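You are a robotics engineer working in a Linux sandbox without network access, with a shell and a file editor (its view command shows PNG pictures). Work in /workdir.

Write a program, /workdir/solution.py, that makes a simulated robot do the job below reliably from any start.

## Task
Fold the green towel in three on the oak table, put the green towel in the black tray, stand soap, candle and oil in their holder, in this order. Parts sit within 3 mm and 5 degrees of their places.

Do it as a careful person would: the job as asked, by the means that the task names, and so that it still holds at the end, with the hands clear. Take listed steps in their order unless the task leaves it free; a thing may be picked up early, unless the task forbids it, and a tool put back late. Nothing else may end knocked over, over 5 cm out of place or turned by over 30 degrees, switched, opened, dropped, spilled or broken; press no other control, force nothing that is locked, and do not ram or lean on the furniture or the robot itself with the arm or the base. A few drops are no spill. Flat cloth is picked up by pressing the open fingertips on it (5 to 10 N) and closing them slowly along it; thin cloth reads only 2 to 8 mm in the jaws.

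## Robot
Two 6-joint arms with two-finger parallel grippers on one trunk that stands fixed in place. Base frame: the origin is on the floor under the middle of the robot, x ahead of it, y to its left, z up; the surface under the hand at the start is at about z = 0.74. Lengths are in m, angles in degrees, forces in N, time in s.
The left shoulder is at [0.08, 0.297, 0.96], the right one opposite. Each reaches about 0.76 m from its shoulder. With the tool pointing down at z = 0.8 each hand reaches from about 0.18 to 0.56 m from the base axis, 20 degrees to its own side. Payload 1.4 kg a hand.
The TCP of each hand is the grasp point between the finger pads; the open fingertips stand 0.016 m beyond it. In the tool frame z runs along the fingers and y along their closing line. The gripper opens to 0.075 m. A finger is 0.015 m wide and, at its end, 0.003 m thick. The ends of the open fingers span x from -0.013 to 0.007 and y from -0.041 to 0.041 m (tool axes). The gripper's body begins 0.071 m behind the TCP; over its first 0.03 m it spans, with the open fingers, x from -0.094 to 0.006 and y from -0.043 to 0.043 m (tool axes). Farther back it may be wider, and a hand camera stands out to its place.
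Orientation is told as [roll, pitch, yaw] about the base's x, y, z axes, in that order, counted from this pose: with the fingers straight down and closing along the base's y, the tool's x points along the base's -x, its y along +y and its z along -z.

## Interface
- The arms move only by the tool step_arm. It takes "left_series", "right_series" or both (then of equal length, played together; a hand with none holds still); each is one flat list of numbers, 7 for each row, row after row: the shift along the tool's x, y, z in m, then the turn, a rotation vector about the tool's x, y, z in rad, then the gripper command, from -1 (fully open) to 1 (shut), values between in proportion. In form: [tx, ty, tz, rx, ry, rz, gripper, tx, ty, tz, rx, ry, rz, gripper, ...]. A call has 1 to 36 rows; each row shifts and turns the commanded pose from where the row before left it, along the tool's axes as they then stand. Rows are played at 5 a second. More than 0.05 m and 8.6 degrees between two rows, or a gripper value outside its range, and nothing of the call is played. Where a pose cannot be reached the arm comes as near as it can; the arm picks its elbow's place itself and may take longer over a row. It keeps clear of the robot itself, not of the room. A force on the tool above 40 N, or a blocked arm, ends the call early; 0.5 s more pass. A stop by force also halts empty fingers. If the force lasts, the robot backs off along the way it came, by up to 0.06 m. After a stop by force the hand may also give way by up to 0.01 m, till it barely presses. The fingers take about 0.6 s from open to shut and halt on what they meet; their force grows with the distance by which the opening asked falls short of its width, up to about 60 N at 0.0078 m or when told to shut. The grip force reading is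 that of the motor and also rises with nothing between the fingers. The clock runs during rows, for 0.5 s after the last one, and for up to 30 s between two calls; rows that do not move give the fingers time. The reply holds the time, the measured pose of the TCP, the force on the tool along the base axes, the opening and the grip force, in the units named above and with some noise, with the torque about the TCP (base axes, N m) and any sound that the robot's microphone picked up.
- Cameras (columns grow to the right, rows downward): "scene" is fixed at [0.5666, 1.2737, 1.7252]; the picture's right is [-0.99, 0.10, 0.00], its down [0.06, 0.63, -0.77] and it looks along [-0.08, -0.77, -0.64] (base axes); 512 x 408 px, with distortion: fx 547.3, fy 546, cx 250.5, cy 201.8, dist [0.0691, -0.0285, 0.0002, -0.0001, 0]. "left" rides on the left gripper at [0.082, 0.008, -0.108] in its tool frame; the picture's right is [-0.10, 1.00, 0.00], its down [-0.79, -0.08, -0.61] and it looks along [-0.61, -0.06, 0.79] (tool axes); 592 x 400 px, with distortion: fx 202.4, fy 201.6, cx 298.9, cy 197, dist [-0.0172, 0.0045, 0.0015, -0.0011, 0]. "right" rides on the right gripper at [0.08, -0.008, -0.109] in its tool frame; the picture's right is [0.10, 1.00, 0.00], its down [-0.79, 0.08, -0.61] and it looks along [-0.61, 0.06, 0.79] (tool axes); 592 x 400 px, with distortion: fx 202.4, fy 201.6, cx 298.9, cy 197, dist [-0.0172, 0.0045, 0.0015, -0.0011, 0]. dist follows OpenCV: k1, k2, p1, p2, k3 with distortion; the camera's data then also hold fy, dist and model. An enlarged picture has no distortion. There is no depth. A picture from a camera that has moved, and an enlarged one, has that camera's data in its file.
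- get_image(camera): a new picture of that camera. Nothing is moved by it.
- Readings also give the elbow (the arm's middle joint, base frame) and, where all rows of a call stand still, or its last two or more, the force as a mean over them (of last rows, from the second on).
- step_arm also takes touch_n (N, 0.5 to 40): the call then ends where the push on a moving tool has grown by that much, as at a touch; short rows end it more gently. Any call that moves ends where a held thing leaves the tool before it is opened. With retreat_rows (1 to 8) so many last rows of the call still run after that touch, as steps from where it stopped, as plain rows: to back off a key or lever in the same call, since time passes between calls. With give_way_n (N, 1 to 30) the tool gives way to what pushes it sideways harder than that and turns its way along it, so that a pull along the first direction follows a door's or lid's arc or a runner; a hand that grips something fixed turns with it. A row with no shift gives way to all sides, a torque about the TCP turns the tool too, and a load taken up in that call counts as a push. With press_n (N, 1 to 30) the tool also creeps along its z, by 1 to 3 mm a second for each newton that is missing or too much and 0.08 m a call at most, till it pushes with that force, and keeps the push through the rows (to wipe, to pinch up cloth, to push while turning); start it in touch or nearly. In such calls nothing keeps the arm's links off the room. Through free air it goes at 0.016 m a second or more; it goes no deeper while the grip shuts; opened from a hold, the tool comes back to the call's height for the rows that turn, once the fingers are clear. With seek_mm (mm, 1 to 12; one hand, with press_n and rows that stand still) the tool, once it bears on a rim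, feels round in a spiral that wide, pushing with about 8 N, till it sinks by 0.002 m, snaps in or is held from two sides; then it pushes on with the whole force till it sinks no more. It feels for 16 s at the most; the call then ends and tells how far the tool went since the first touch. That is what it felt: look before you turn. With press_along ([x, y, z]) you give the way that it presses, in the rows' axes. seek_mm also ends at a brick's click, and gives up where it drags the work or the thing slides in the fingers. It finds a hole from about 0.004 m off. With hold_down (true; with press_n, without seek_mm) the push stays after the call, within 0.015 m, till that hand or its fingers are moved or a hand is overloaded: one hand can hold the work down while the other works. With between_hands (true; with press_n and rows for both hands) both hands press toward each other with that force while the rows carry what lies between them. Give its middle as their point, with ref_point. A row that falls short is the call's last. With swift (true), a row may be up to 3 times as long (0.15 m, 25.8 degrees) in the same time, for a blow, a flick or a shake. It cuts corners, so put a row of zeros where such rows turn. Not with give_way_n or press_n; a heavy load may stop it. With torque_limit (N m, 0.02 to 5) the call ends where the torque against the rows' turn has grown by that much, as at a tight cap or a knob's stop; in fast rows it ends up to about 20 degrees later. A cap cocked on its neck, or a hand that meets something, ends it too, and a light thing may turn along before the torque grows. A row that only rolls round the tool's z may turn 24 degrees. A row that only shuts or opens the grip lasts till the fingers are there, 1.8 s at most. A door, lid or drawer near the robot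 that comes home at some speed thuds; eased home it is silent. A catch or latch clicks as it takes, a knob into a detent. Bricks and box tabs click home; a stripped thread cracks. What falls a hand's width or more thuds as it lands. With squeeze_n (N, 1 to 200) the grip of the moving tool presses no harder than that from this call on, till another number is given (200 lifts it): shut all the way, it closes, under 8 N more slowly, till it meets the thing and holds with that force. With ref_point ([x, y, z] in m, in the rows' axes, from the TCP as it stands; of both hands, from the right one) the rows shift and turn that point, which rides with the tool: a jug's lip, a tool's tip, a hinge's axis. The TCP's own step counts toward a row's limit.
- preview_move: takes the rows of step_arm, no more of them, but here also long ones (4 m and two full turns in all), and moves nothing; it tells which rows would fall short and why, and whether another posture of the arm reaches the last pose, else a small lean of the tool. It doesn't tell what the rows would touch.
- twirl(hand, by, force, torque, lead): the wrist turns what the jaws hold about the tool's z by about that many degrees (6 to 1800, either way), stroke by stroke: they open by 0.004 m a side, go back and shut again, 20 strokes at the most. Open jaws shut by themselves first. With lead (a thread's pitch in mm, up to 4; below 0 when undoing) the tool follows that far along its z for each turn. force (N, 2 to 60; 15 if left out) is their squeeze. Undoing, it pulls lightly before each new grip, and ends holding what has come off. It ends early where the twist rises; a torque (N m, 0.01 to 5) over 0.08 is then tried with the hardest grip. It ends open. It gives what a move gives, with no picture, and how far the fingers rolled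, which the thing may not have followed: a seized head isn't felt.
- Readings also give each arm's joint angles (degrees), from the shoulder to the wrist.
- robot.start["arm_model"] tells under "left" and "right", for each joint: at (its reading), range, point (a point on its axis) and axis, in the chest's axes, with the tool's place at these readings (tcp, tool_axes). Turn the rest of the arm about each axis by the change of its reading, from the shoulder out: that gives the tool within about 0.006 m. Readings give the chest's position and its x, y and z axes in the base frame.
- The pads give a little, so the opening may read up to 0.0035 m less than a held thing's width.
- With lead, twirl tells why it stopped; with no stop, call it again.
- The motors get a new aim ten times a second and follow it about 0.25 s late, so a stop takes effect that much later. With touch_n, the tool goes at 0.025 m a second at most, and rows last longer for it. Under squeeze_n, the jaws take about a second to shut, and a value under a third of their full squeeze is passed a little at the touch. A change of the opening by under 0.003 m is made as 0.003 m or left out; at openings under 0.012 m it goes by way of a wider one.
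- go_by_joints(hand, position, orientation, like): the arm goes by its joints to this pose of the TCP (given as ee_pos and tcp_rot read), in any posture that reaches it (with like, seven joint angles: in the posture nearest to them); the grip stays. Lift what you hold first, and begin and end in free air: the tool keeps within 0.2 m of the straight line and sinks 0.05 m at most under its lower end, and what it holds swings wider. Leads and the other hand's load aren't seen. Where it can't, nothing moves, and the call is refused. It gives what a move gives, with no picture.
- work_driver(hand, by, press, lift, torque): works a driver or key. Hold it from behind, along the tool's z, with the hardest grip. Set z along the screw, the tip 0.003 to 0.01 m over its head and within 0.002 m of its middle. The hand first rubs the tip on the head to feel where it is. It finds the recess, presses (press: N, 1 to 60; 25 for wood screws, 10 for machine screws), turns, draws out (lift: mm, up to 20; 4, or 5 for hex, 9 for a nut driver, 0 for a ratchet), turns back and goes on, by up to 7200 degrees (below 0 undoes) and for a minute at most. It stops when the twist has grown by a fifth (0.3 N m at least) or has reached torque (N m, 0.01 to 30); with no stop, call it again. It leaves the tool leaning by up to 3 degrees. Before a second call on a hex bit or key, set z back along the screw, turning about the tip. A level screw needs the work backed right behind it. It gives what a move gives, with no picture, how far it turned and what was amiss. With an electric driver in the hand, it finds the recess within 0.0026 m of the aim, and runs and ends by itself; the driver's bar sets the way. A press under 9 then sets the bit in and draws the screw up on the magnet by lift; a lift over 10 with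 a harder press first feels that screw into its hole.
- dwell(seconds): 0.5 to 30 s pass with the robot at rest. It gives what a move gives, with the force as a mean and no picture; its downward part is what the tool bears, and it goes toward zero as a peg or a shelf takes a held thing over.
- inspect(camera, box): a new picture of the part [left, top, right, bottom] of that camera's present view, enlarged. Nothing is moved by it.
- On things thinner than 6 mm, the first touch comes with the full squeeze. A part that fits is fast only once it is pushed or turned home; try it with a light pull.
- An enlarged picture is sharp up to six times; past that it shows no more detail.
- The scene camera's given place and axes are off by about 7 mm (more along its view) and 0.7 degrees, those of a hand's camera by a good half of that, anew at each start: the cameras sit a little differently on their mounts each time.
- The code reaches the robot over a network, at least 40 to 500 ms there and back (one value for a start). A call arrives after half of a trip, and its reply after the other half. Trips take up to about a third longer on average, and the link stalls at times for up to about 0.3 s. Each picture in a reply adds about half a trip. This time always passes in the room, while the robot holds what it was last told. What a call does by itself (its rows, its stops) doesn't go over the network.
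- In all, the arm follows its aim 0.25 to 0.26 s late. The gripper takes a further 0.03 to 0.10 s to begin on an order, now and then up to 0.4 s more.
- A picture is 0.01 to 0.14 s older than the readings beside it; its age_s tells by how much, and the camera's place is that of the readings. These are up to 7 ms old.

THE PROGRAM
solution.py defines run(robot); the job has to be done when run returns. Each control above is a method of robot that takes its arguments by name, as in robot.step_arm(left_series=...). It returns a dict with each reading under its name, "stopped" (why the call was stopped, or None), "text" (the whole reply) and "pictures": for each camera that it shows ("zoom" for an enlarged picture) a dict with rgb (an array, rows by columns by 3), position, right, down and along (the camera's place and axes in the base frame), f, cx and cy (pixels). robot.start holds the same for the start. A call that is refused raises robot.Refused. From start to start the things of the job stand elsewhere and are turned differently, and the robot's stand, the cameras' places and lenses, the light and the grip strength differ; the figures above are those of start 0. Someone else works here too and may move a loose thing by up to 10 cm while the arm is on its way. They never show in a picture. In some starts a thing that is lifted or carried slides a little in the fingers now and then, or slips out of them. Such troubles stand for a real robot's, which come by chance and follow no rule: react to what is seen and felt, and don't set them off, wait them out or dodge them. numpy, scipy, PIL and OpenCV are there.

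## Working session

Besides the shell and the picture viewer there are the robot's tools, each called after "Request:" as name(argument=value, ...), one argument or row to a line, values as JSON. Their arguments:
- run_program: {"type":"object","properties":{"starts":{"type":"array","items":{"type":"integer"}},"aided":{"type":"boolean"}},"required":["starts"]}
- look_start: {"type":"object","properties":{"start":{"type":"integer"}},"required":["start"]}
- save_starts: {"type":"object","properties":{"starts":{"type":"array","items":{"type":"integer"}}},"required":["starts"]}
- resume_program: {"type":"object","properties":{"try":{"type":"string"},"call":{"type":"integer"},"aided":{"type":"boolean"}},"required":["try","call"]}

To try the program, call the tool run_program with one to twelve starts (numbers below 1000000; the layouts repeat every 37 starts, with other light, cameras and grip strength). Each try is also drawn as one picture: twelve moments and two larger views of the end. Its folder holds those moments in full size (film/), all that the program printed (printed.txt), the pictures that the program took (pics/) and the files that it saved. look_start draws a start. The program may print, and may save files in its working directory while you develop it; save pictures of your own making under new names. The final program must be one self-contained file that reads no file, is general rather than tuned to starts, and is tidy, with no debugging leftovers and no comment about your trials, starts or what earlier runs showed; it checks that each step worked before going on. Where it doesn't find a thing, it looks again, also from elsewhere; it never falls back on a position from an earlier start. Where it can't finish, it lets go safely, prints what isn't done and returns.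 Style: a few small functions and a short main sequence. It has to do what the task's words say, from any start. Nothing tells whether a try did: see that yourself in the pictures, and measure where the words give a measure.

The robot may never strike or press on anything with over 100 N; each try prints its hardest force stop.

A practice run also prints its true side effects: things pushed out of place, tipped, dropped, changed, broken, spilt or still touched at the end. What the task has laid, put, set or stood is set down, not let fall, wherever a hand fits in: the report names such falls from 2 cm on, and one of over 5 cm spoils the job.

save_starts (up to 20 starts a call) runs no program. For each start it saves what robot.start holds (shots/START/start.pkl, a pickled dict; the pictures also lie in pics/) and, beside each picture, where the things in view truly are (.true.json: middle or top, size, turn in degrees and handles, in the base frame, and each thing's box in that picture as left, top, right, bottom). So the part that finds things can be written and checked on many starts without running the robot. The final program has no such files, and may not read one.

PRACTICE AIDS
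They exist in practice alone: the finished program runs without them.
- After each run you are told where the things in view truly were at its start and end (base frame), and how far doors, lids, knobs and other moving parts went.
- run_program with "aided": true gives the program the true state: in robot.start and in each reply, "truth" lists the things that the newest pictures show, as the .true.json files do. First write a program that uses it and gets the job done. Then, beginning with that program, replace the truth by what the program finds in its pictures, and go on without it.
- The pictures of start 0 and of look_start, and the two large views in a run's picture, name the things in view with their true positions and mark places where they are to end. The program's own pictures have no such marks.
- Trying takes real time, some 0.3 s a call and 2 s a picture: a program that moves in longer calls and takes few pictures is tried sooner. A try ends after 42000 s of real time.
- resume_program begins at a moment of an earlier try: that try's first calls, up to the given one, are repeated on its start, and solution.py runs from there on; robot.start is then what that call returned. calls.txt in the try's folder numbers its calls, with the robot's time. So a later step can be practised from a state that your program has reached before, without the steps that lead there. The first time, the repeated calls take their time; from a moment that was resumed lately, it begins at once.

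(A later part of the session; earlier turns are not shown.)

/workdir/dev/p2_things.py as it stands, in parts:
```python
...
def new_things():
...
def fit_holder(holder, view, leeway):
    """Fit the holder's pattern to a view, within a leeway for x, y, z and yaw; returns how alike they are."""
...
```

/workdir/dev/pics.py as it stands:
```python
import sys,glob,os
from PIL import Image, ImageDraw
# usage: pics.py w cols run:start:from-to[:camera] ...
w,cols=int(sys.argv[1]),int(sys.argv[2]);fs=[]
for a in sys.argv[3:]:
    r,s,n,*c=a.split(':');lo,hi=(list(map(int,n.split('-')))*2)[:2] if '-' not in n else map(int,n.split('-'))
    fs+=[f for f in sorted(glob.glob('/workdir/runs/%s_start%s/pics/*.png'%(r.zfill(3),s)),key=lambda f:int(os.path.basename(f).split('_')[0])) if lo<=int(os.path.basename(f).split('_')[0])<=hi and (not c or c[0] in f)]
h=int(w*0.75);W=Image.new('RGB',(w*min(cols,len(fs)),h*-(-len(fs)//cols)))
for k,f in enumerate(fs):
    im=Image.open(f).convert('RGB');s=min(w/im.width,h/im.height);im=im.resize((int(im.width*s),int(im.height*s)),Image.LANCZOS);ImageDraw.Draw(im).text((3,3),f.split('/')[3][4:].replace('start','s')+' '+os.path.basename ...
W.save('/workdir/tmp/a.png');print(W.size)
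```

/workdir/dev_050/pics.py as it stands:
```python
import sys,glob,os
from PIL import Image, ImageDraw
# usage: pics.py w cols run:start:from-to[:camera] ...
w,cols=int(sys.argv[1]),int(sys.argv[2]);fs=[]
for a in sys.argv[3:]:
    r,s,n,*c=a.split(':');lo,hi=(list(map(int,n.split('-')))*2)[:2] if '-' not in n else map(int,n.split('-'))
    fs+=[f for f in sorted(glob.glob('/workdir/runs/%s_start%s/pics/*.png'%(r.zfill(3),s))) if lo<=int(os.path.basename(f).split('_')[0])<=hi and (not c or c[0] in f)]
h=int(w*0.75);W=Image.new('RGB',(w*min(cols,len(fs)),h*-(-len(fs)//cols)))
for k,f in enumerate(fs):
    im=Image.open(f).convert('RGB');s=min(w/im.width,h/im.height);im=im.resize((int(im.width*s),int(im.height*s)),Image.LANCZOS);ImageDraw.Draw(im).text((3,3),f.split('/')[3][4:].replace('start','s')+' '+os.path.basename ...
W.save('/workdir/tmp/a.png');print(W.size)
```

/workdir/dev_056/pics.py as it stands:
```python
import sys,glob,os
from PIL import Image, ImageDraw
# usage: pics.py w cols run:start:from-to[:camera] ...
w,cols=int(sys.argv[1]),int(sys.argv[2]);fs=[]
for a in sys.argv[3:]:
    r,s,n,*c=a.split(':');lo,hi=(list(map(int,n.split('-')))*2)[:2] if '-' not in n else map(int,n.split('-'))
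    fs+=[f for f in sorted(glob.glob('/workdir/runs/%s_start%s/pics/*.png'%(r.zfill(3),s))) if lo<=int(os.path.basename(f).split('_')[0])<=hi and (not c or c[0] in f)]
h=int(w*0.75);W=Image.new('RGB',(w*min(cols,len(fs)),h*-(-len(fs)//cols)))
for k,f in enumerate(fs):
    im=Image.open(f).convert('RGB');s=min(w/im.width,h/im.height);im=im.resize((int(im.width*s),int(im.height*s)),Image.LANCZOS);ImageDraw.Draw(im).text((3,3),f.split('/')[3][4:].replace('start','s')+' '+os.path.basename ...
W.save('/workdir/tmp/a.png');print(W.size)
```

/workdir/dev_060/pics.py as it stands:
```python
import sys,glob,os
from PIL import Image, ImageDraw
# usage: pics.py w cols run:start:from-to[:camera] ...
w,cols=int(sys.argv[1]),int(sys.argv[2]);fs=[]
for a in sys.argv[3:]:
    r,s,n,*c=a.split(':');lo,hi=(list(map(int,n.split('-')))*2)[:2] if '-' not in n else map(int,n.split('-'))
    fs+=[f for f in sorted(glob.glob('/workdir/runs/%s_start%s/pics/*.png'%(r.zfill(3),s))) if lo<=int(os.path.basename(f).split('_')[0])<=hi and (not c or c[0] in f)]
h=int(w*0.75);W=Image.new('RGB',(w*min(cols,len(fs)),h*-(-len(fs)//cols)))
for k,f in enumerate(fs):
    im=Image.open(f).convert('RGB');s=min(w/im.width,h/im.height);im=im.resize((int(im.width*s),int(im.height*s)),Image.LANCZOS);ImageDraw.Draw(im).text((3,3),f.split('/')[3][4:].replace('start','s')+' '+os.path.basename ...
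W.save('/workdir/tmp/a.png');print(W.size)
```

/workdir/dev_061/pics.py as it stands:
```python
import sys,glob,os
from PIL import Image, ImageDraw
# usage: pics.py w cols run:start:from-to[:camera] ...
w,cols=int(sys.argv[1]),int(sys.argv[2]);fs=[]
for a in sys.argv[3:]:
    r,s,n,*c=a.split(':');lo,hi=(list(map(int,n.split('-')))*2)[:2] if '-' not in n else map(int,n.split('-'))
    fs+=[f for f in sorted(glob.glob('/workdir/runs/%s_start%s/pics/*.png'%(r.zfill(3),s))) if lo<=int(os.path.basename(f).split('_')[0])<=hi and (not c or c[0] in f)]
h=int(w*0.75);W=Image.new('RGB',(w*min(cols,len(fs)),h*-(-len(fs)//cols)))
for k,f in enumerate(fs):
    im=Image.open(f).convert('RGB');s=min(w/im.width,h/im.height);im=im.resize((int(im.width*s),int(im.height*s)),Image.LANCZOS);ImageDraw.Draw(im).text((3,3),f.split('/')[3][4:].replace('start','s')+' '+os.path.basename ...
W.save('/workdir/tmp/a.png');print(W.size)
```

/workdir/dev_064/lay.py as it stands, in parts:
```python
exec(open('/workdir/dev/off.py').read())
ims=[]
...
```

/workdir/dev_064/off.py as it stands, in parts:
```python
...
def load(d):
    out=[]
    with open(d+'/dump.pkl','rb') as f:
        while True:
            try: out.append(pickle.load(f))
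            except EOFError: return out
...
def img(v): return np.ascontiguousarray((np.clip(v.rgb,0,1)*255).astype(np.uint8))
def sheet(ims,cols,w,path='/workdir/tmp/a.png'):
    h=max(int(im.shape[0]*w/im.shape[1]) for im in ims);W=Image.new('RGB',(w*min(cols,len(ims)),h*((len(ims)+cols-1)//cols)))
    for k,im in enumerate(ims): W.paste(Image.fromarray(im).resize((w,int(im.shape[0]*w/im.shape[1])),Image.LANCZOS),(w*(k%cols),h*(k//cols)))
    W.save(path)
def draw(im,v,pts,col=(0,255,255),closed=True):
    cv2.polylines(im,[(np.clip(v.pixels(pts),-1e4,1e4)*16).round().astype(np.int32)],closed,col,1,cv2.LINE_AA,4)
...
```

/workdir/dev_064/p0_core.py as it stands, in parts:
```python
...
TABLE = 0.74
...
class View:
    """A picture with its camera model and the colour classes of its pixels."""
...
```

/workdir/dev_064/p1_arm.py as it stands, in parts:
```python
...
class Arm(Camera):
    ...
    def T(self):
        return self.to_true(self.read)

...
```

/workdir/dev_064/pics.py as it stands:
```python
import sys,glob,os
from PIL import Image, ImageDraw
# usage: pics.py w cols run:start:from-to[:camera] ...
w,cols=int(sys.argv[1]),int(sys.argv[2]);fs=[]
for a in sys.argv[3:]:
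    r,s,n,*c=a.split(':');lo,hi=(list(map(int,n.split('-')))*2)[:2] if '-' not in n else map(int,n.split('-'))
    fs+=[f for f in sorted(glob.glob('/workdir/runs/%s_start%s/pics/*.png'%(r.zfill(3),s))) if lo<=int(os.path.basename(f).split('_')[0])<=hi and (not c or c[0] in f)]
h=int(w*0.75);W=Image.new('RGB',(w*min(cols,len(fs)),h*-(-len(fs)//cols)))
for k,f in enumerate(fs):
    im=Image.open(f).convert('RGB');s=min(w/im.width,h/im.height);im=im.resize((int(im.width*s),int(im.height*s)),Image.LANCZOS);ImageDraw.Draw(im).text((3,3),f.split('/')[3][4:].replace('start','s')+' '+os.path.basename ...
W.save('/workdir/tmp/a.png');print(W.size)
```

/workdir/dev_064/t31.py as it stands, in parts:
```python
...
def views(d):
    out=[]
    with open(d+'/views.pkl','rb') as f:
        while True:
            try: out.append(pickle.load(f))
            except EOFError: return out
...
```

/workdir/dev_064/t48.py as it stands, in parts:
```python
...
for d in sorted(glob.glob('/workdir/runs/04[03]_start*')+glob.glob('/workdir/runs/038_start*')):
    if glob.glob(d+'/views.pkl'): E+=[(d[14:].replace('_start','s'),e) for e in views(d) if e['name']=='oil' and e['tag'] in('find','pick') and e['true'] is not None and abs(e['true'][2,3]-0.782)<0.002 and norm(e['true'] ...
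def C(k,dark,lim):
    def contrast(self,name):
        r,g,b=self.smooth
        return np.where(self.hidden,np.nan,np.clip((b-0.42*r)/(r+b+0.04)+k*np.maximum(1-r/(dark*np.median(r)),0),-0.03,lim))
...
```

```bash
cd /workdir; for s in 2022 5319 209 204 65; do echo == $s; grep -v '^  #' runs/067_start$s/log.txt | cut -c1-220; done; cat dev/p2_things.py
```

```text
== 2022
find tray scene 1.0 0.26
find tray scene 1.0 0.26
find tray scene 0.33 0.58
find tray left 0.94 1.0
find holder scene 0.93 0.43
find holder scene 0.93 0.44
find holder scene 0.93 0.42
find holder left 0.86 0.96
find soap scene 0.85 1.0
find candle scene 0.93 1.0
find oil scene 0.84 1.0
find tray scene 0.92 0.28
find tray scene 0.92 0.28
find tray scene 0.33 0.56
find tray right 1.0 0.69
find holder scene 0.92 0.44
find holder scene 0.92 0.45
find holder scene 0.92 0.45
find holder left 0.87 1.0
find soap scene 0.84 1.0
find candle scene 0.93 1.0
find oil scene 0.81 0.98
misfit 0.5374558169339569 [3, 1, 2, 1]
    table [ 1.3 -7.7] 1.1
    tray [ 4.6 -0.4] 0.4
    holder [1.2 0.6] -0.4
    soap [-0.5 -0.2] -0.6
    candle [0.5 0.2] 57.7
    oil [ 0.2 -0. ] -68.9
STATE cal call 113
== 5319
find tray scene 1.0 0.75
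find holder scene 0.89 0.35
find holder scene 0.89 0.34
find holder scene 0.89 0.34
find holder scene 0.89 0.34
find holder scene 0.89 0.35
find holder right 0.86 1.0
find soap right 0.78 1.0
find candle right 0.63 1.0
find candle right 0.64 1.0
find candle right 0.94 0.33
find candle right 0.75 0.73
find candle left 1.0 1.0
find oil right 0.61 1.0
find tray scene 1.0 0.69
find holder scene 0.89 0.33
find holder scene 0.89 0.34
find holder scene 0.89 0.33
find holder scene 0.89 0.34
find holder scene 0.89 0.34
find holder left 0.81 1.0
find soap left 1.0 1.0
find candle left 1.0 1.0
find oil left 0.8 1.0
misfit 0.48231186684912386 [3, 2, 1, 1]
    table [ 7.5 45.3] 0.3
    tray [9.1 1.9] -0.3
    holder [2.1 1.7] 0.7
    soap [-0.  -0.3] -0.1
    candle [0.  0.3] -55.6
    oil [ 2.6 -0.1] 65.7
STATE cal call 152
== 209
find tray scene 0.9 0.42
find tray scene 0.41 0.45
find tray scene 0.52 0.66
find tray scene 0.18 0.46
find tray scene 0.9 0.42
find tray scene 0.91 0.42
find tray left 0.9 0.98
find holder scene 0.29 0.97
find holder scene 0.29 0.96
find holder scene 0.32 1.0
find holder left 0.36 0.97
find holder left 0.28 1.0
find holder right 0.39 0.94
find holder left 0.86 1.0
find soap left 1.0 1.0
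find candle left 1.0 1.0
find oil scene 0.77 1.0
find tray scene 0.88 0.4
find tray scene 0.47 0.46
find tray scene 0.7 0.43
find tray scene 0.71 0.43
find tray scene 0.88 0.4
find tray scene 0.88 0.41
find tray right 1.0 0.67
find holder left 0.88 1.0
find soap left 1.0 1.0
find candle left 1.0 1.0
find oil scene 0.7 1.0
misfit 0.6145889549998137 [5, 1, 1, 0]
    table [-1.  14.6] 1.3
    tray [13.4 -3.4] 1.2
    holder [-1.8  1.2] 0.1
    soap [1.2 0.2] 1.2
    candle [-1.2 -0.2] 53.9
    oil [-1.3 -0.7] 65.3
STATE cal call 177
== 204
find tray scene 0.96 0.58
find holder left 0.34 1.0
find holder left 0.65 1.0
find holder left 0.39 0.8
find holder left 0.6 1.0
Trouble: the holder is not to be seen
FAILED the holder is not to be seen ['get_bearings', 'survey_all', 'survey', 'find']
STATE fail call 40
Traceback (most recent call last):
  File "solution.py", line 2398, in run
    try: experiment(Spy(robot))
         ~~~~~~~~~~^^^^^^^^^^^^
  File "solution.py", line 2517, in experiment
    persist(cell, get_bearings, TRIES); report_things(cell); save_state(cell, 'cal')
                                        ~~~~~~~~~~~~~^^^^^^
  File "solution.py", line 2386, in report_things
    cell.extra['gauge'] = at(np.mean([cell.things[n].T[:3, 3] - mine(cell, truth(cell, n)['centre']) for n in ('soap', 'candle')], 0), 0)
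                                      ~~~~~~~~~~~~~~~~^^^^^^^
TypeError: 'NoneType' object is not subscriptable
== 65
find tray scene 1.0 0.9
find holder scene 0.32 1.0
find holder right 0.88 1.0
find soap right 0.83 1.0
find candle right 0.96 1.0
find oil right 0.54 1.0
find tray scene 1.0 0.91
find holder left 0.81 1.0
find soap left 1.0 1.0
find candle left 1.0 1.0
find oil left 0.83 1.0
misfit 0.4679589233809599 [3, 1, 2, 0]
    table [-2.3  5.2] -1.1
    tray [-16.9  -2. ] -1.1
    holder [-3.7 -1.4] -0.9
    soap [0.3 0.7] -1.7
    candle [-0.3 -0.7] -58.5
    oil [-1.3  0.1] 89.9
STATE cal call 130


# ---------------------------------------------------------------- rigid things

HOLDER_SIZE, PLATE = (0.128, 0.109), 0.015
ITEMS = ("soap", "candle", "oil")
SEATS = {"soap": (0.0, 0.0354), "candle": (-0.0282, -0.0208), "oil": (0.033, -0.0206)}
RIMS = {"soap": ((0.0655, 0.0235), 0.0, 0.011), "candle": ((0, 0), 0.0257, 0.011), "oil": ((0, 0), 0.019, 0.014)}
LEAST_MATCH = {"tray": 0.64, "holder": 0.68, "soap": 0.56, "candle": 0.66, "oil": 0.5}


class Thing:
    """A rigid thing: the corners of its convex shape, the pose of the middle of its foot, and what stands in it where."""

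    def __init__(self, name, shape, size):
        self.name, self.shape, self.size = name, np.vstack(shape), size
        self.T, self.load = None, {}

    @property
    def middle(self):
        return apply(self.T, self.size[2] / 2 * UP)

    @property
    def points(self):
        return apply(self.T, self.shape)

    @cached_property
    def own_skin(self):
        loop = self.shape[cv2.convexHull(self.shape[:, :2].astype(np.float32), returnPoints=False)[:, 0]] * [1, 1, 0]
        points = along_loop(loop, 0.008)[0]
        walls = [points + z * UP for z in np.arange(self.size[2], 0, -0.015)]
        return np.vstack(walls if self.name == "tray" else walls + [points / 2 + self.size[2] * UP])

    @property
    def skin(self):
        """Points all over its surface."""
        return apply(self.T, self.own_skin)

    def outline(self, view, T=None):
        """The corners of the shape that form its outline in a view."""
        pixels = view.pixels(apply(self.T if T is None else T, self.shape)).astype(np.float32)
        return self.shape[cv2.convexHull(pixels, returnPoints=False)[:, 0]]

    def blot(self, view, T=None):
        """Centre and area of its outline in a view."""
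        return hull_middle(view.pixels(apply(self.T if T is None else T, self.shape)))


def rounded(size, radius, z):
    corners = ring(radius, z, count=20) @ turn(np.pi / 20 * UP).T
    return corners + np.sign(corners) * [size[0] / 2 - radius, size[1] / 2 - radius, 0]


def box(size, edge):
    inner = np.array(size[:2]) - 2 * edge
    return [rectangle(inner, 0), rectangle(inner, size[2])] + [
        rectangle(inner + grown, z) for z in (edge, size[2] - edge) for grown in ((2 * edge, 0), (0, 2 * edge))]


def new_things():
    return {thing.name: thing for thing in (
        Thing("table", [rectangle(TABLE_SIZE)], TABLE_SIZE + (0.0,)),
        Thing("tray", [rounded(TRAY_SIZE, 0.012, z) for z in (0.002, 0.018)], TRAY_SIZE + (0.022,)),
        Thing("holder", [rectangle(HOLDER_SIZE, PLATE)], HOLDER_SIZE + (0.03,)),
        Thing("soap", box((0.0595, 0.0178, 0.06), 0.002), (0.06, 0.018, 0.06)),
        Thing("candle", [ring(0.0227, 0.001), ring(0.0227, 0.053), ring(0.021, 0.055)], (0.046, 0.046, 0.055)),
        Thing("oil", [ring(0.0165, 0), ring(0.0165, 0.058), ring(0.011, 0.084)], (0.033, 0.033, 0.084)))}


def edge_matches(thing, view, reach):
    """Points on the part of a thing's outline that shows, and the picture's edge near each: pixel, normal, strength."""
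    points, ways = along_loop(thing.outline(view), max(thing.size) / 25)
    pixels = view.pixels(apply(thing.T, points))
    ahead = view.pixels(apply(thing.T, points + 1e-3 * ways)) - pixels
    normals = np.column_stack([ahead[:, 1], -ahead[:, 0]]) / (np.linalg.norm(ahead, axis=1, keepdims=True) + 1e-9)
    span = np.clip(reach * view.scale(thing.middle), 2, 60)
    offsets = np.arange(-span - 1, span + 1.01, 0.5)
    lines = pixels[:, None] + offsets[:, None] * normals[:, None]
    values = np.where(view.shows(lines, 1), sample(view.contrast(thing.name), lines), np.nan)
    drop = np.nan_to_num(values[:, :-4] - values[:, 4:])
    best = np.argmax(drop * (1 - 0.5 * (offsets[2:-2] / span) ** 2), axis=1)
    peak = np.maximum(drop, 0) ** 2 * (np.abs(np.arange(drop.shape[1]) - best[:, None]) <= 3)
    found = pixels + normals * ((peak @ offsets[2:-2]) / (peak.sum(1) + 1e-12))[:, None]
    strength, shown = np.clip(drop[np.arange(len(best)), best] / 0.06, 0, 1), np.isfinite(values).all(1)
    return points[shown], found[shown], normals[shown], strength[shown]


def refine(thing, views, reaches, leeway=(0.05, 0.05, 0, 0, 0, 0.5)):
    """Fit a thing's pose to the edges in some views, within a leeway; returns how much of its outline matches."""
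    def gaps(x):
        T = frame @ motion(x * leeway) @ start
        return np.concatenate([((view.pixels(apply(T, points)) - found) * normals).sum(1) / max(reach * scale / 4, 0.5)
                               for view, scale, (points, found, normals, _) in zip(views, scales, matches)])

    frame, scales = pose(thing.middle), [view.scale(thing.middle) for view in views]
    start, x = inverse(frame) @ thing.T, np.zeros(6)
    for reach in reaches:
        matches = [edge_matches(thing, view, reach) for view in views]
        strength = np.concatenate([match[3] for match in matches])
        x = optimize.least_squares(lambda x: np.r_[gaps(x) * strength, x], x, loss="cauchy", max_nfev=12).x
        thing.T = frame @ motion(x * leeway) @ start
    return float(((np.abs(gaps(x)) < 2) * strength).sum() / max(len(strength), 15))


def best_rectangle(view, thing, filling, yaws, step, allowed=None):
    """Score and pose of the rectangle with the clearest edges, among those that a mask fills well."""
    image, best = view.contrast(thing.name), (-np.inf, None)
    a, b = (round(side / 2 / step) for side in thing.size[:2])
    for yaw in yaws:
        grid = plan_grid(upright([0.5, -0.1, TABLE + thing.shape[:, 2].max()], yaw), 0.8 + a * step, step)
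        pixels = view.pixels(grid)
        values = np.where(view.shows(pixels), sample(image, pixels), np.nan)
        score = cv2.blur(sample(filling, pixels), (2 * a + 1, 2 * b + 1))
        for axis, half, length in ((1, a, (1, 2 * b + 1)), (0, b, (2 * a + 1, 1))):
            rise = np.nan_to_num(np.roll(values, -1, axis) - np.roll(values, 1, axis))
            rise = cv2.blur(np.clip(rise / 0.12, -1, 1), length)
            score += (np.roll(rise, half, axis) - np.roll(rise, -half, axis)) / 4
        if allowed is not None:
            score[~allowed(grid)] = -np.inf
        cell = np.unravel_index(np.argmax(score), score.shape)
        best = max(best, (score[cell], upright(at(grid[cell], TABLE), yaw)), key=lambda entry: entry[0])
    return best


def holder_patterns(holder, T, view, points):
    """How pale points level with the holder's top look in a view, with dull and with glinting rims; NaN: not known."""
    def gaps_along_sight(centre, size, height):
        return np.array([outside(pose([*centre, 0]), size, local + (eye - local) * z / (eye[2] - PLATE))
                         for z in np.linspace(0, height, 6)])

    local, eye = apply(inverse(T), points), apply(inverse(T), view.T[:3, 3])
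    gaps = gaps_along_sight((0, 0), HOLDER_SIZE, -PLATE)
    patterns = np.float32([np.where(gaps[0] < 0, 1, np.where(np.abs(gaps.min(0) - 0.007) < 0.007, 0.3, np.nan))] * 2)
    for name, (size, radius, height) in RIMS.items():
        gaps = gaps_along_sight(SEATS[name], size, height) - radius
        patterns[:, (gaps.min(0) < 0.001) & (gaps.max(0) > -0.001)] = 0
        patterns[1, np.abs(gaps[-1]) < 0.0015] = 1.7
    for item in holder.load:
        size, radius, _ = RIMS[item.name]
        patterns[:, gaps_along_sight(SEATS[item.name], size, item.size[2]).min(0) < radius + 0.001] = np.nan
    return patterns


def spot_holder(holder, view, table):
    """Set the holder's pose from the best match of its pattern on the table; returns whether there is one."""
    middle = np.clip(view.on_plane(view.size / 2, TABLE + PLATE), [0.3, -0.5, 0], [0.8, 0.5, 1])
    grid, tile = (plan_grid(pose(at(middle, TABLE + PLATE)), half, 0.004) for half in (0.9, 0.1))
    pixels, places = view.pixels(grid), plan_grid(pose(at(middle, TABLE)), 0.8, 0.004).reshape(-1, 3)
    image = np.where(view.shows(pixels), sample(view.contrast("stone"), pixels), np.nan)
    image = np.float32(np.nan_to_num(image, nan=0.5) + 0.04 * (np.indices(image.shape).sum(0) % 2))
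    on_table, best = outside(table.T, TABLE_SIZE, places) < -0.04, 0.35
    for yaw in rad(range(0, 360, 8)) if holder.T is None else azimuth(holder.T[:3, 0]) + rad(range(-48, 49, 8)):
        for pattern in holder_patterns(holder, upright(at(middle, TABLE), yaw), view, tile):
            score = on_table * cv2.matchTemplate(image, np.nan_to_num(pattern), cv2.TM_CCOEFF_NORMED,
                                                 mask=np.uint8(np.isfinite(pattern))).ravel()
            if score.max() > best:
                best, holder.T = score.max(), upright(places[score.argmax()], yaw)
    return best > 0.35


def fit_holder(holder, view, leeway):
    """Fit the holder's pattern to a view, within a leeway for x, y, z and yaw; returns how alike they are."""
    def moved(x):
        return start @ upright((x * leeway)[:3], x[3] * leeway[3])

    def likeness(x):
        pixels = view.pixels(apply(moved(x), points))
        values = np.vstack([sample(image, pixels), patterns])
        known = view.shows(pixels) & np.isfinite(values).all(0)
        return np.nan_to_num(np.corrcoef(values[:, known])[0, 1:]).max() if known.sum() > 500 else 0

    def cost(x):
        return 0.002 * x @ x - likeness(x)

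    random, image, start, x = np.random.default_rng(0), view.contrast("stone"), holder.T, np.zeros(4)
    points = random.uniform([-0.08, -0.07, PLATE], [0.08, 0.07, PLATE], (5000, 3))
    for spread in (1, 0.3):
        patterns = holder_patterns(holder, holder.T, view, apply(holder.T, points))
        guesses = sorted([x, *(x + spread * random.normal(size=(150, 4)))], key=cost)[:5]
        x = optimize.minimize(cost, x, method="Nelder-Mead", options={"initial_simplex": guesses, "maxfev": 150}).x
        holder.T = moved(x)
    return likeness(x)


def overlap(a, b):
    return (a & b).sum() / max((a | b).sum(), 1)


def spot_item(item, view, table):
    """Set an item's pose from the best patch of its colour on the table; returns whether there is one."""
    mask = view.mask(item.name) & ~view.hidden
    for pixels in blobs(mask, 4):
        middle = view.on_plane(pixels.mean(0), TABLE + item.size[2] / 2)
        area = len(pixels) / view.scale(middle) ** 2
        if outside(table.T, TABLE_SIZE, middle) < 0 and (0.00003 if item.name == "oil" else 0.0005) < area < 0.008:
            item.T = max((upright(at(middle, TABLE), yaw) for yaw in rad(range(0, 180 if item.name == "soap" else 1, 10))),
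                         key=lambda T: overlap(view.cover(apply(T, item.shape)), mask))
            return True
    return False


def lying(item, place, yaw):
    """The pose in which an item lies on the table with its middle at a place and its top toward an azimuth."""
    return upright(at(place, TABLE), yaw + np.pi / 2) @ pose([0, item.size[2] / 2, item.size[1] / 2], turn([np.pi / 2, 0, 0]))


def stands(item):
    return item.T[2, 2] > 0.999 and abs(item.T[2, 3] - TABLE) < 0.001


def top_shows(item, view):
    """How much of the place where an item's top should be has its colour in a view."""
    top = item.shape[item.shape[:, 2] > item.size[2] - 0.003]
    where = view.cover(apply(item.T, np.vstack([top, top - 0.015 * UP]))) & ~view.hidden
    colour = view.mask("black") & ~view.mask("oil") if item.name == "oil" else view.mask(item.name)
    return colour[where].sum() / max(where.sum(), 50)


def wick_shows(candle, view):
    """Up to one if a view shows the candle's wick where it should be, down to minus one if it does not, zero if it cannot."""
    wick, red = apply(candle.T, [[0, 0, 0.058], [0, 0, 0.062]]), np.uint8(np.clip(5 + 200 * view.smooth[0], 0, 255))
    width = 0.003 * view.scale(wick[0])
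    where = view.cover(wick, width)
    if unit(view.T[:3, 3] - wick[0]) @ candle.T[:3, 2] < -0.1 or view.hidden[where].any():
        return 0
    mark = np.abs(red / cv2.medianBlur(red, 2 * int(width) + 3) - 1)[where].max(initial=0)
    return np.clip((mark - 0.1) / 0.07, -1, 1)


def fit_fallen(item, views, way):
    """Fit an item that may stand, have fallen over, most likely along some way, or lean on something."""
    middle, fits = item.middle, []
    poses = [upright(at(middle, TABLE), yaw) for yaw in rad(range(0, 180 if item.name == "soap" else 1, 30))]
    for item.T in poses + [lying(item, middle, yaw) for yaw in rad(range(0, 360, 30))]:
        for free in (0, 1):
            share = refine(item, views, (0.03, 0.015, 0.008, 0.005), (0.05, 0.05, 0.02 * free, 0.5 * free, 0.5 * free, 0.5))
            share += sum(0.06 * wick_shows(item, view) for view in views if item.name == "candle")
            fits.append((share - 0.12 * free + 0.3 * top_shows(item, views[0]) + 0.05 * item.T[:3, 2] @ (way + UP), item.T))
    item.T = max(fits, key=lambda entry: entry[0])[1]
    return max(fit[0] for fit in fits)


def spot_tray(tray, view, table):
    """Set the tray's pose from its dark rectangle on the table; returns whether it shows."""
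    score, T = best_rectangle(view, tray, view.mask("black") * 0.6, rad(np.arange(-90, 90, 6)), 0.01,
                              lambda grid: outside(table.T, TABLE_SIZE, grid) < -0.1)
    if score > 0.55:
        tray.T = T
    return score > 0.55


def sharpen(thing, view):
    """Fit a thing that is roughly known to a close view; returns how well it matches, at best one."""
    if thing.name == "holder":
        return fit_holder(thing, view, (0.006, 0.006, 0, 0.08))
    return refine(thing, [view], (0.04, 0.02, 0.012) if thing.name == "tray" else (0.03, 0.015, 0.007, 0.003))
```

```bash
cd /workdir; cat runs/067_start204/log.txt | cut -c1-200 | head -40; ls runs/067_start204/pics | head -50; python dev/pics.py 400 5 67:204:1-40
```

```text
  #1 t=4/3 L18 [0.017 0.543 1.027] w75.0 F[0 2 2] R18 [ 0.017 -0.542  1.026] w75.0 F[-1 -1  0]    
find tray scene 0.96 0.58
  #11 t=26/38 L21 [0.48  0.092 0.984] w75.0 F[ 1 -1  0]    
  #13 t=30/45 L3 [0.42  0.093 1.023] w75.0 F[ 3 -2  2]    
  #15 t=34/50 L4 [0.54  0.081 0.987] w75.0 F[-7  4 -3]    
find holder left 0.34 1.0
  #18 t=39/57 L7 [0.294 0.061 1.021] w75.0 F[ 3 -2  2]    
  #20 t=44/63 L10 [0.46  0.366 0.982] w75.0 F[-4  0 -2]    
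find holder left 0.65 1.0
  #23 t=50/70 L13 [0.016 0.54  1.028] w75.0 F[0 2 2]    
  #24 t=54/72 R14 [ 0.415 -0.326  1.022] w75.0 F[-4  1 -3]    
  #26 t=60/79 R13 [ 0.017 -0.543  1.029] w75.0 F[ 0 -3  1]    
  #27 t=63/82 L16 [0.553 0.362 0.984] w75.0 F[-6  0 -3]    
find holder left 0.39 0.8
  #30 t=70/89 L15 [0.016 0.543 1.029] w75.0 F[-1  2  2]    
  #31 t=74/92 R17 [ 0.534 -0.322  1.028] w75.0 F[3 0 1]    
  #33 t=80/99 R16 [ 0.017 -0.541  1.029] w75.0 F[ 0 -2  2]    
  #34 t=84/101 L13 [0.252 0.352 1.023] w75.0 F[1 1 0]    
find holder left 0.6 1.0
  #37 t=90/107 L12 [0.019 0.545 1.028] w75.0 F[ 0 -3 -3]    
  #38 t=93/109 R14 [ 0.266 -0.329  1.022] w75.0 F[1 0 1]    
Trouble: the holder is not to be seen
FAILED the holder is not to be seen ['get_bearings', 'survey_all', 'survey', 'find']
  #40 t=97/114 L4 [0.019 0.545 1.028] w75.0 F[ 0 -1 -2] R4 [ 0.266 -0.329  1.022] w75.0 F[2 0 1] {'squeeze_n': 200}   
STATE fail call 40
Traceback (most recent call last):
  File "solution.py", line 2398, in run
    try: experiment(Spy(robot))
         ~~~~~~~~~~^^^^^^^^^^^^
  File "solution.py", line 2517, in experiment
    persist(cell, get_bearings, TRIES); report_things(cell); save_state(cell, 'cal')
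                                        ~~~~~~~~~~~~~^^^^^^
  File "solution.py", line 2386, in report_things
    cell.extra['gauge'] = at(np.mean([cell.things[n].T[:3, 3] - mine(cell, truth(cell, n)['centre']) for n in ('soap', 'candle')], 0), 0)
                                      ~~~~~~~~~~~~~~~~^^^^^^^
TypeError: 'NoneType' object is not subscriptable
000_left.json
000_left.png
000_right.json
000_right.png
000_scene.json
000_scene.png
002_scene.json
002_scene.png
003_scene.json
003_scene.png
004_zoom.json
004_zoom.png
005_zoom.json
005_zoom.png
006_zoom.json
006_zoom.png
008_zoom.json
008_zoom.png
009_zoom.json
009_zoom.png
010_zoom.json
010_zoom.png
012_zoom.json
012_zoom.png
015_left.json
015_left.png
017_left.json
017_left.png
020_left.json
020_left.png
021_zoom.json
021_zoom.png
024_left.json
024_left.png
027_left.json
027_left.png
028_zoom.json
028_zoom.png
032_right.json
032_right.png
036_left.json
036_left.png
037_zoom.json
037_zoom.png
042_right.json
042_right.png
046_left.json
046_left.png
047_zoom.json
047_zoom.png
(2000, 1200)
```

View /workdir/tmp/a.png

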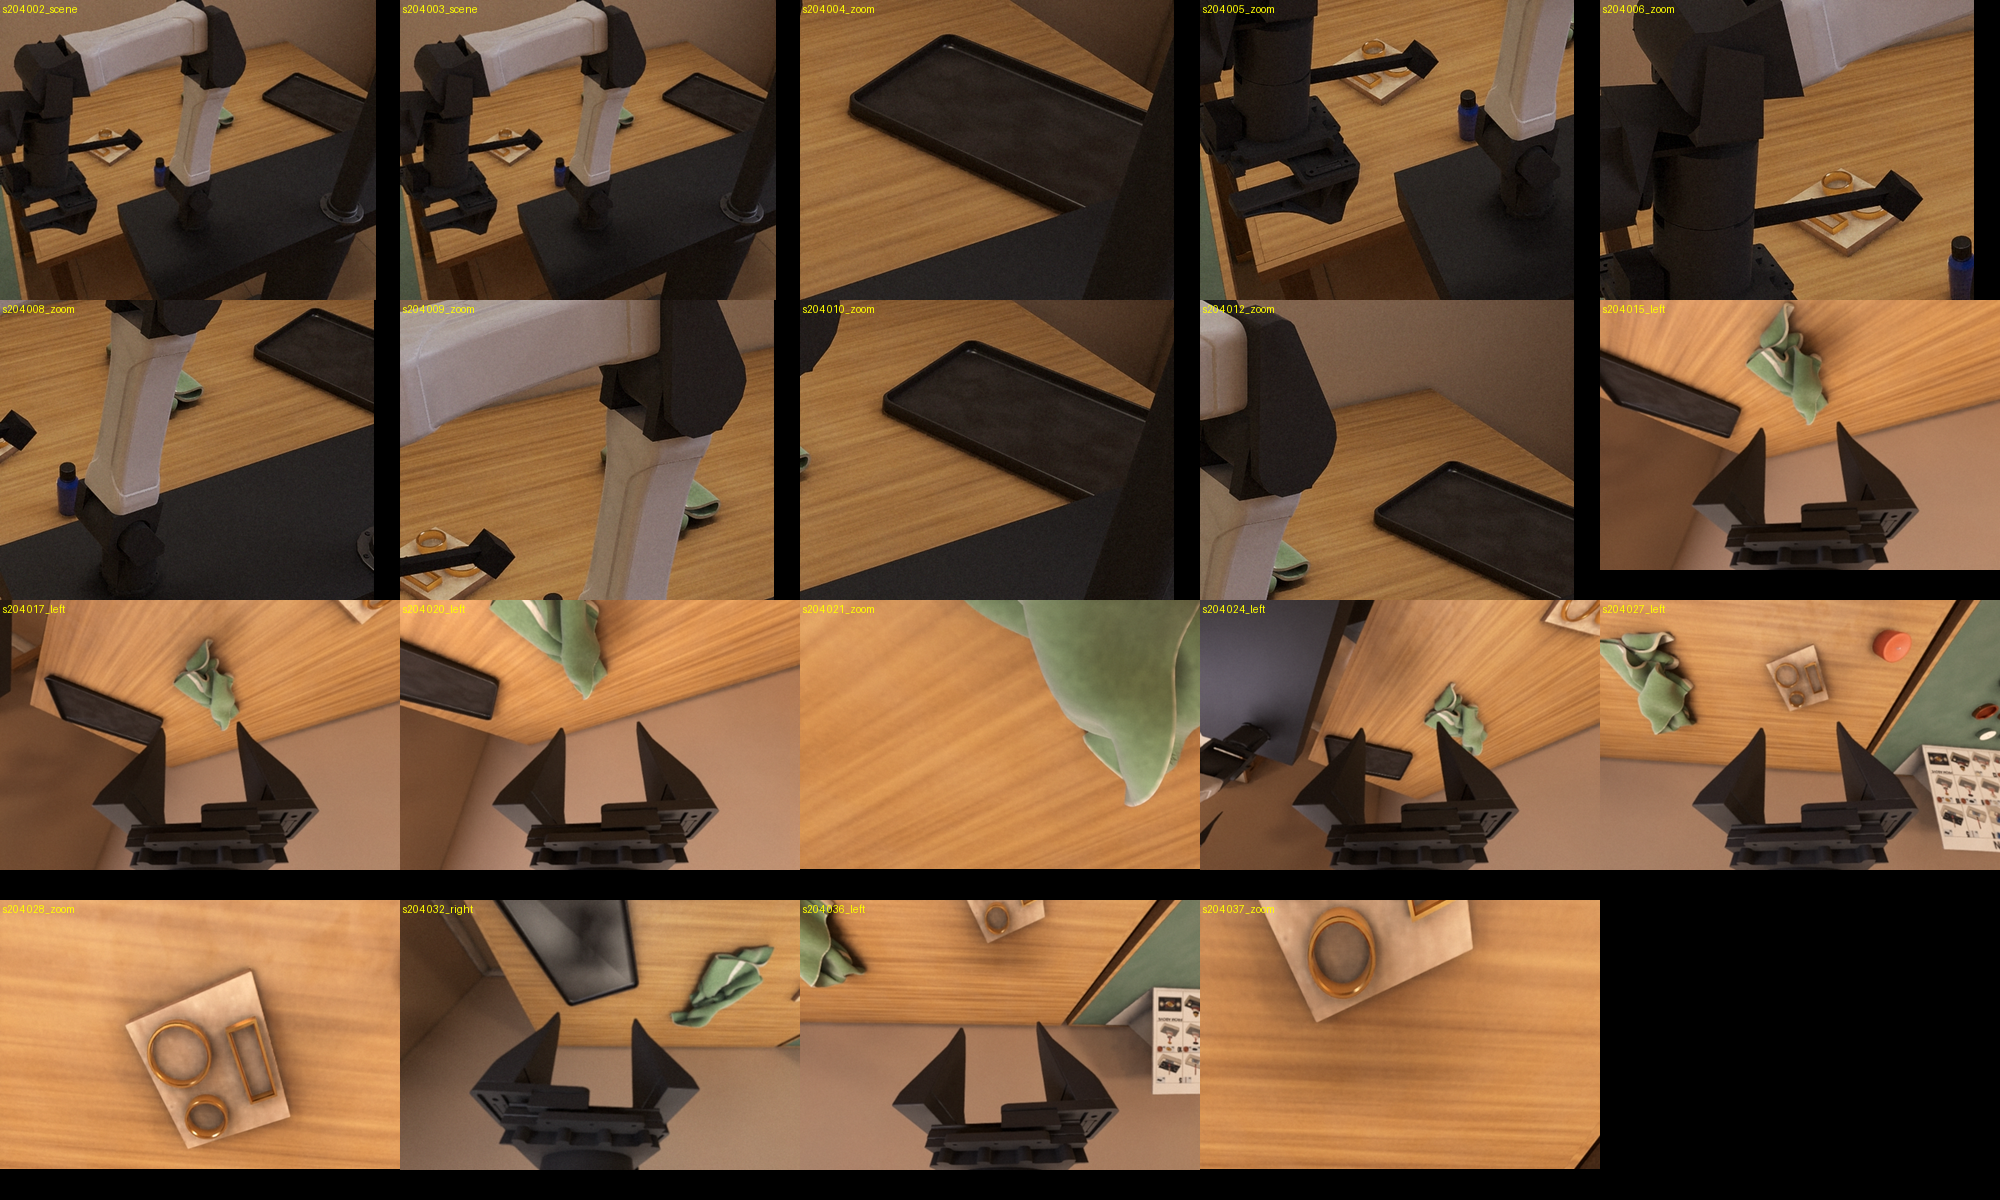

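```bash
cd /workdir; cat dev/p0_core.py | sed -n 120,274p; grep -l "views.pkl" dev/t*.py; cat dev/off.py | head -40
```

```text
# ---------------------------------------------------------------- kinematics

UPPER_ARM, FOREARM, WRIST_DROP = 0.264, 0.25224, 0.074
WRIST = np.array([-0.044, 0.0, -0.1663])
FOREARM_KINK = rad(13.76)
JOINT_RANGE = rad([[-140, -60, 26, -88, -88, -118], [140, 118, 146, 88, 88, 118]])


def joints_for(shoulder, T, offsets=0.0):
    """Joint angles for a tool pose, and the degrees left to the nearest limit (below zero: out of reach)."""
    w = apply(T, WRIST) - shoulder
    swing = azimuth(w)
    M = turn(-swing * UP) @ T[:3, :3]
    pitch = np.arctan2(-M[0, 2], -M[2, 2])
    r = np.hypot(w[0], w[1]) - 0.02 + WRIST_DROP * np.sin(pitch)
    h = w[2] + WRIST_DROP * np.cos(pitch)
    c = (r * r + h * h - UPPER_ARM ** 2 - FOREARM ** 2) / (2 * UPPER_ARM * FOREARM)
    bend = np.arccos(np.clip(c, -1, 1))
    lift = np.arctan2(r, h) - np.arctan2(FOREARM * np.sin(bend), UPPER_ARM + FOREARM * np.cos(bend))
    q = np.array([swing, lift, bend, wrap(np.pi + pitch - lift - bend - FOREARM_KINK),
                  np.arcsin(np.clip(M[1, 2], -1, 1)), np.arctan2(-M[1, 0], M[1, 1])])
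    slack = np.degrees(min((q - offsets - JOINT_RANGE[0]).min(), (JOINT_RANGE[1] - q + offsets).min()))
    return q, slack - 100 * max(abs(c) - 1, 0)


def pose_for(shoulder, q):
    pitch = q[1] + q[2] + q[3] + FOREARM_KINK - np.pi
    r = 0.02 + UPPER_ARM * np.sin(q[1]) + FOREARM * np.sin(q[1] + q[2]) - WRIST_DROP * np.sin(pitch)
    h = UPPER_ARM * np.cos(q[1]) + FOREARM * np.cos(q[1] + q[2]) - WRIST_DROP * np.cos(pitch)
    R = turn(q[0] * UP) @ turn([0, pitch, 0]) @ turn([q[4], 0, 0]) @ turn(q[5] * UP) @ DOWN
    return pose(shoulder + r * heading(q[0]) + h * UP - R @ WRIST, R)


# ---------------------------------------------------------------- pictures

WOOD = np.array([1.0, 0.72, 0.42])


def pose_of_picture(picture):
    axes = np.column_stack([picture[key] for key in ("right", "down", "along")])
    return pose(picture["position"], Rotation.from_matrix(axes).as_matrix())


class View:
    """A picture with its camera model and the colour classes of its pixels."""

    def __init__(self, picture, gains=1.0):
        self.rgb = (picture["rgb"] * (np.ones(3) * gains / 255)).astype(np.float32)
        self.size = np.array(self.rgb.shape[1::-1])
        self.stated = self.T = pose_of_picture(picture)
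        self.f = np.array([picture["f"], picture.get("fy", picture["f"])], float)
        self.c = np.array([picture["cx"], picture["cy"]], float)
        self.dist = np.array(picture.get("dist", np.zeros(5)), float)
        self.hidden = np.zeros(self.rgb.shape[:2], bool)

    def pixels(self, points, T=None):
        local = apply(inverse(self.T if T is None else T), points)
        x, y = np.moveaxis(local[..., :2] / np.maximum(local[..., 2:], 1e-3), -1, 0)
        k1, k2, p1, p2, k3 = self.dist
        r2 = np.minimum(x * x + y * y, 4.0)
        gain = 1 + r2 * (k1 + r2 * (k2 + r2 * k3))
        near = r2 < 4.0
        u = x * gain + near * (2 * p1 * x * y + p2 * (r2 + 2 * x * x))
        v = y * gain + near * (2 * p2 * x * y + p1 * (r2 + 2 * y * y))
        return np.stack([u, v], -1) * self.f + self.c

    def rays(self, pixels):
        plain = (np.asarray(pixels, float) - self.c) / self.f
        flat = cv2.undistortPoints(plain.reshape(-1, 1, 2), np.eye(3), self.dist).reshape(plain.shape)
        return np.concatenate([flat, np.ones_like(flat[..., :1])], -1) @ self.T[:3, :3].T

    def on_plane(self, pixels, z=TABLE):
        rays = self.rays(pixels)
        return self.T[:3, 3] + rays * (z - self.T[2, 3]) / np.minimum(rays[..., 2:], -1e-3)

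    def shows(self, pixels, border=0):
        return np.all((pixels >= border) & (pixels <= self.size - 1 - border), axis=-1)

    def scale(self, point):
        """Pixels per metre at a point."""
        return self.f[0] / max(apply(inverse(self.T), point)[2], 0.02)

    def cover(self, points, border=0):
        """The pixels covered by the convex hull of some points, with a border so many pixels wide."""
        image = np.zeros(self.size[::-1], np.uint8)
        loop = cv2.convexHull(np.clip(self.pixels(points), -1e4, 1e4).round().astype(np.int32))
        cv2.fillConvexPoly(image, loop, 1)
        cv2.polylines(image, [loop], True, 1, int(np.clip(2 * border, 1, 250)))
        return image > 0

    @cached_property
    def smooth(self):
        return cv2.split(cv2.GaussianBlur(self.rgb, (0, 0), 0.7))

    @cached_property
    def hsv(self):
        return cv2.split(cv2.cvtColor(cv2.merge(self.smooth), cv2.COLOR_RGB2HSV))

    def mask(self, colour):
        h, s, v = self.hsv
        return {"wood": lambda: (h > 26) & (h < 40) & (s > 0.49) & (s < 0.75) & (v > 0.3),
                "bare": lambda: (h > 22) & (h < 42) & (s > 0.46) & (v > 0.2),
                "black": lambda: (v < 0.2) | ((s < 0.4) & (v < 0.62) & ((h < 50) | (s < 0.15))),
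                "towel": lambda: (h > 38) & (h < 170) & (np.log(cv2.merge(self.smooth) + 0.02) @ [-0.62, 1, -0.38] > 0.06),
                "hem": lambda: (h > 20) & (h < 70) & (s > 0.1) & (s < 0.46) & (v > 0.3),
                "soap": lambda: (h > 265) & (h < 358) & (s > 0.12) & (s < 0.55) & (v > 0.2),
                "candle": lambda: ((h < 21) | (h > 355)) & (s > 0.58) & (v > 0.25),
                "oil": lambda: (h > 205) & (h < 262) & (s > 0.35) & (v > 0.12)}[colour]()

    def contrast(self, name):
        """An image in which the named thing is brighter than what lies round it; what is hidden is left out."""
        r, g, b = self.smooth
        image = {"table": lambda: r - b, "tray": lambda: b - r, "holder": lambda: b, "stone": lambda: b / (g + 0.1),
                 "soap": lambda: np.clip(3 * (b - g) / (r + g + b + 0.1), -0.15, 0.12),
                 "candle": lambda: np.clip((r - 1.5 * g) / (r + g + 0.1), -0.03, 0.2),
                 "oil": lambda: np.clip((b - 0.42 * r) / (r + b + 0.04) + np.maximum(0.5 - r / np.median(r), 0), -0.03, 0.35),
                 }[name]()
        return np.where(self.hidden, np.nan, image)


def sample(image, pixels):
    """Values of an image at pixels, zero outside of it."""
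    pixels = np.clip(pixels, -1e4, 1e4).astype(np.float32)
    grid = pixels if pixels.ndim == 3 else pixels[None]
    values = cv2.remap(np.asarray(image, np.float32), grid, None, cv2.INTER_LINEAR)
    return values if pixels.ndim == 3 else values[0]


def plan_grid(T, half, step):
    """A square grid of points in the x-y plane of a pose; columns run along its x."""
    line = np.arange(-round(half / step), round(half / step) + 1) * step
    x, y = np.meshgrid(line, line)
    return apply(T, np.stack([x, y, 0 * x], -1))


def white_balance(picture):
    """Gains that give the oak its usual colour in this camera."""
    view = View(picture)
    colours = sample(view.rgb, view.pixels(plan_grid(pose([0.53, -0.1, TABLE]), 0.25, 0.005))).reshape(-1, 3)
    oak = colours[(colours[:, 0] > 1.5 * colours[:, 2]) & (colours[:, 0] > 1.15 * colours[:, 1]) & (colours[:, 0] > 0.3)]
    return WOOD / np.median(oak / oak[:, :1], axis=0) if len(oak) > 50 else np.ones(3)


def blobs(mask, least):
    """Pixel lists of a mask's connected parts, the largest first."""
    count, labels, stats, _ = cv2.connectedComponentsWithStats(mask.astype(np.uint8))
    order = sorted(range(1, count), key=lambda i: -stats[i, cv2.CC_STAT_AREA])
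    return [np.argwhere(labels == i)[:, ::-1].astype(float) for i in order if stats[i, cv2.CC_STAT_AREA] >= least]


def hull_middle(pixels):
    """Centre and area of the convex hull of some pixels."""
    m = cv2.moments(cv2.convexHull((pixels - pixels[0]).astype(np.float32)))
    return pixels[0] + np.array([m["m10"], m["m01"]]) / max(m["m00"], 1e-9), m["m00"]
dev/t18.py
dev/t29.py
dev/t30.py
dev/t31.py
dev/t42.py
dev/t44.py
dev/t48.py
# offline helpers
import glob
exec(''.join(open(f).read() for f in sorted(glob.glob('/workdir/dev/p[0-9]_*.py'))))
import pickle,json,time,sys
from PIL import Image
np.set_printoptions(precision=3,suppress=True,linewidth=220)
NAMES={'table':'oak table','tray':'black tray','holder':'stone holder','soap':'guest soap','candle':'votive candle','oil':'bath oil','towel':'green towel'}
def load(d):
    out=[]
    with open(d+'/dump.pkl','rb') as f:
        while True:
            try: out.append(pickle.load(f))
            except EOFError: return out
class Fake:
    def __init__(s,start): s.start=start
def img(v): return np.ascontiguousarray((np.clip(v.rgb,0,1)*255).astype(np.uint8))
def sheet(ims,cols,w,path='/workdir/tmp/a.png'):
    h=max(int(im.shape[0]*w/im.shape[1]) for im in ims);W=Image.new('RGB',(w*min(cols,len(ims)),h*((len(ims)+cols-1)//cols)))
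    for k,im in enumerate(ims): W.paste(Image.fromarray(im).resize((w,int(im.shape[0]*w/im.shape[1])),Image.LANCZOS),(w*(k%cols),h*(k//cols)))
    W.save(path)
def draw(im,v,pts,col=(0,255,255),closed=True):
    cv2.polylines(im,[(np.clip(v.pixels(pts),-1e4,1e4)*16).round().astype(np.int32)],closed,col,1,cv2.LINE_AA,4)
def true_things(truth):
    th=new_things();tr={t['name']:t for t in truth}
    for n,t in th.items():
        k=tr.get(NAMES[n]) or (tr.get('guest tray') if n=='tray' else None)
        if k: t.T=upright(at(k.get('centre',k.get('top')),TABLE),rad(k['yaw']+(90 if n in('table','tray') else 0)))
    return th
def picture(f):
    p=json.load(open(f[:-4]+'.json'));p['rgb']=np.asarray(Image.open(f).convert('RGB'));return p
def fake_cell(st): return Cell(Fake(pickle.load(open(f'/workdir/shots/{st}/start.pkl','rb'))))
def run_cell(d,tag='cal'):
    s=pickle.load(open(f'{d}/state_{tag}.pkl','rb')); c=Cell(Fake(s['start']))
    for cam,e in zip((c.left,c.right,c.scene),s['errors']): cam.errors=e
    for k,T in s['things'].items(): c.things[k].T=T
    return c
```

```bash
cd /workdir; cat dev/t48.py; cat > dev/t55.py <<'EOF'
exec(open('/workdir/dev/off.py').read())
def dumps(d):
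    with open(d+'/views.pkl','rb') as f:
        while True:
            try: yield pickle.load(f)
            except EOFError: return
def mk(e):
    rgb=cv2.imdecode(e['jpg'],1)
    v=View(dict(rgb=rgb,position=e['T'][:3,3],right=e['T'][:3,0],down=e['T'][:3,1],along=e['T'][:3,2],f=e['f'][0],fy=e['f'][1],cx=e['c'][0],cy=e['c'][1]))
    v.hidden=np.unpackbits(e['hidden'])[:v.hidden.size].reshape(v.hidden.shape)>0
    return v
ims=[]
for d in sorted(glob.glob('/workdir/runs/067_*')):
    for e in dumps(d):
        if e['tag']=='find' and e['name']=='holder' and e['hand'] is not None:
            v=mk(e); h=new_things()['holder']; out=[]
            for lee in ((0.006,0.006,0,0.08),(0.006,0.006,0.008,0.08)):
                h.T=e['things']['holder']; out.append(round(fit_holder(h,v,lee),2))
            print(d[-9:],out,round(h.T[2,3]-TABLE,4))
            im=img(v); draw(im,v,h.points); ims+= [im, np.uint8(np.clip(np.nan_to_num(v.contrast('stone'))*400-100,0,255))[...,None].repeat(3,2)]
sheet(ims,8,250)
EOF
python dev/t55.py
```

```text
exec(open('/workdir/dev/t31.py').read().split("if __name__")[0])
E=[]
for d in sorted(glob.glob('/workdir/runs/04[03]_start*')+glob.glob('/workdir/runs/038_start*')):
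    if glob.glob(d+'/views.pkl'): E+=[(d[14:].replace('_start','s'),e) for e in views(d) if e['name']=='oil' and e['tag'] in('find','pick') and e['true'] is not None and abs(e['true'][2,3]-0.782)<0.002 and norm(e['true'][:2,3]-e['things']['oil'][:2,3])<0.012]
def C(k,dark,lim):
    def contrast(self,name):
        r,g,b=self.smooth
        return np.where(self.hidden,np.nan,np.clip((b-0.42*r)/(r+b+0.04)+k*np.maximum(1-r/(dark*np.median(r)),0),-0.03,lim))
    return contrast
old=View.contrast
for name,f in [('old',old)]+[(p,C(*p)) for p in ((0,.5,.4),(0,.5,.2),(.5,.5,.4),(.5,.5,.2),(1,.4,.25),(1,.45,.15))]:
    View.contrast=f; R={'find':[],'pick':[]}; rng=np.random.default_rng(0)
    for d,e in E:
        v,th=mk(e);it=th['oil'];it.T=shifted(it.T,np.r_[rng.normal(size=2)*(0.008 if e['tag']=='find' else 0.004),0]);s=sharpen(it,v);R[e['tag']].append((s,1000*norm((it.T-e['true'])[:2,3])))
    print(name,*['%s n=%d share %s err %s'%(k,len(r),np.percentile(np.array(r)[:,0],[0,5,20,50]).round(2),np.percentile(np.array(r)[:,1],[50,80,95,100]).round(1)) for k,r in R.items()])
start2022 [np.float64(0.86), np.float64(0.87)] 0.0026
start2022 [np.float64(0.87), np.float64(0.88)] -0.0015
_start204 [np.float64(0.34), np.float64(0.34)] -0.0001
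_start204 [np.float64(0.65), np.float64(0.76)] 0.0125
_start204 [np.float64(0.39), np.float64(0.4)] 0.0041
_start204 [np.float64(0.6), np.float64(0.83)] 0.023
_start209 [np.float64(0.36), np.float64(0.37)] -0.0062
_start209 [np.float64(0.29), np.float64(0.3)] -0.0085
_start209 [np.float64(0.38), np.float64(0.38)] -0.0027
_start209 [np.float64(0.85), np.float64(0.87)] 0.0037
_start209 [np.float64(0.88), np.float64(0.88)] -0.0016
start5319 [np.float64(0.85), np.float64(0.88)] 0.0051
start5319 [np.float64(0.81), np.float64(0.81)] -0.0015
7_start65 [np.float64(0.88), np.float64(0.88)] -0.0009
7_start65 [np.float64(0.8), np.float64(0.81)] -0.0017
```

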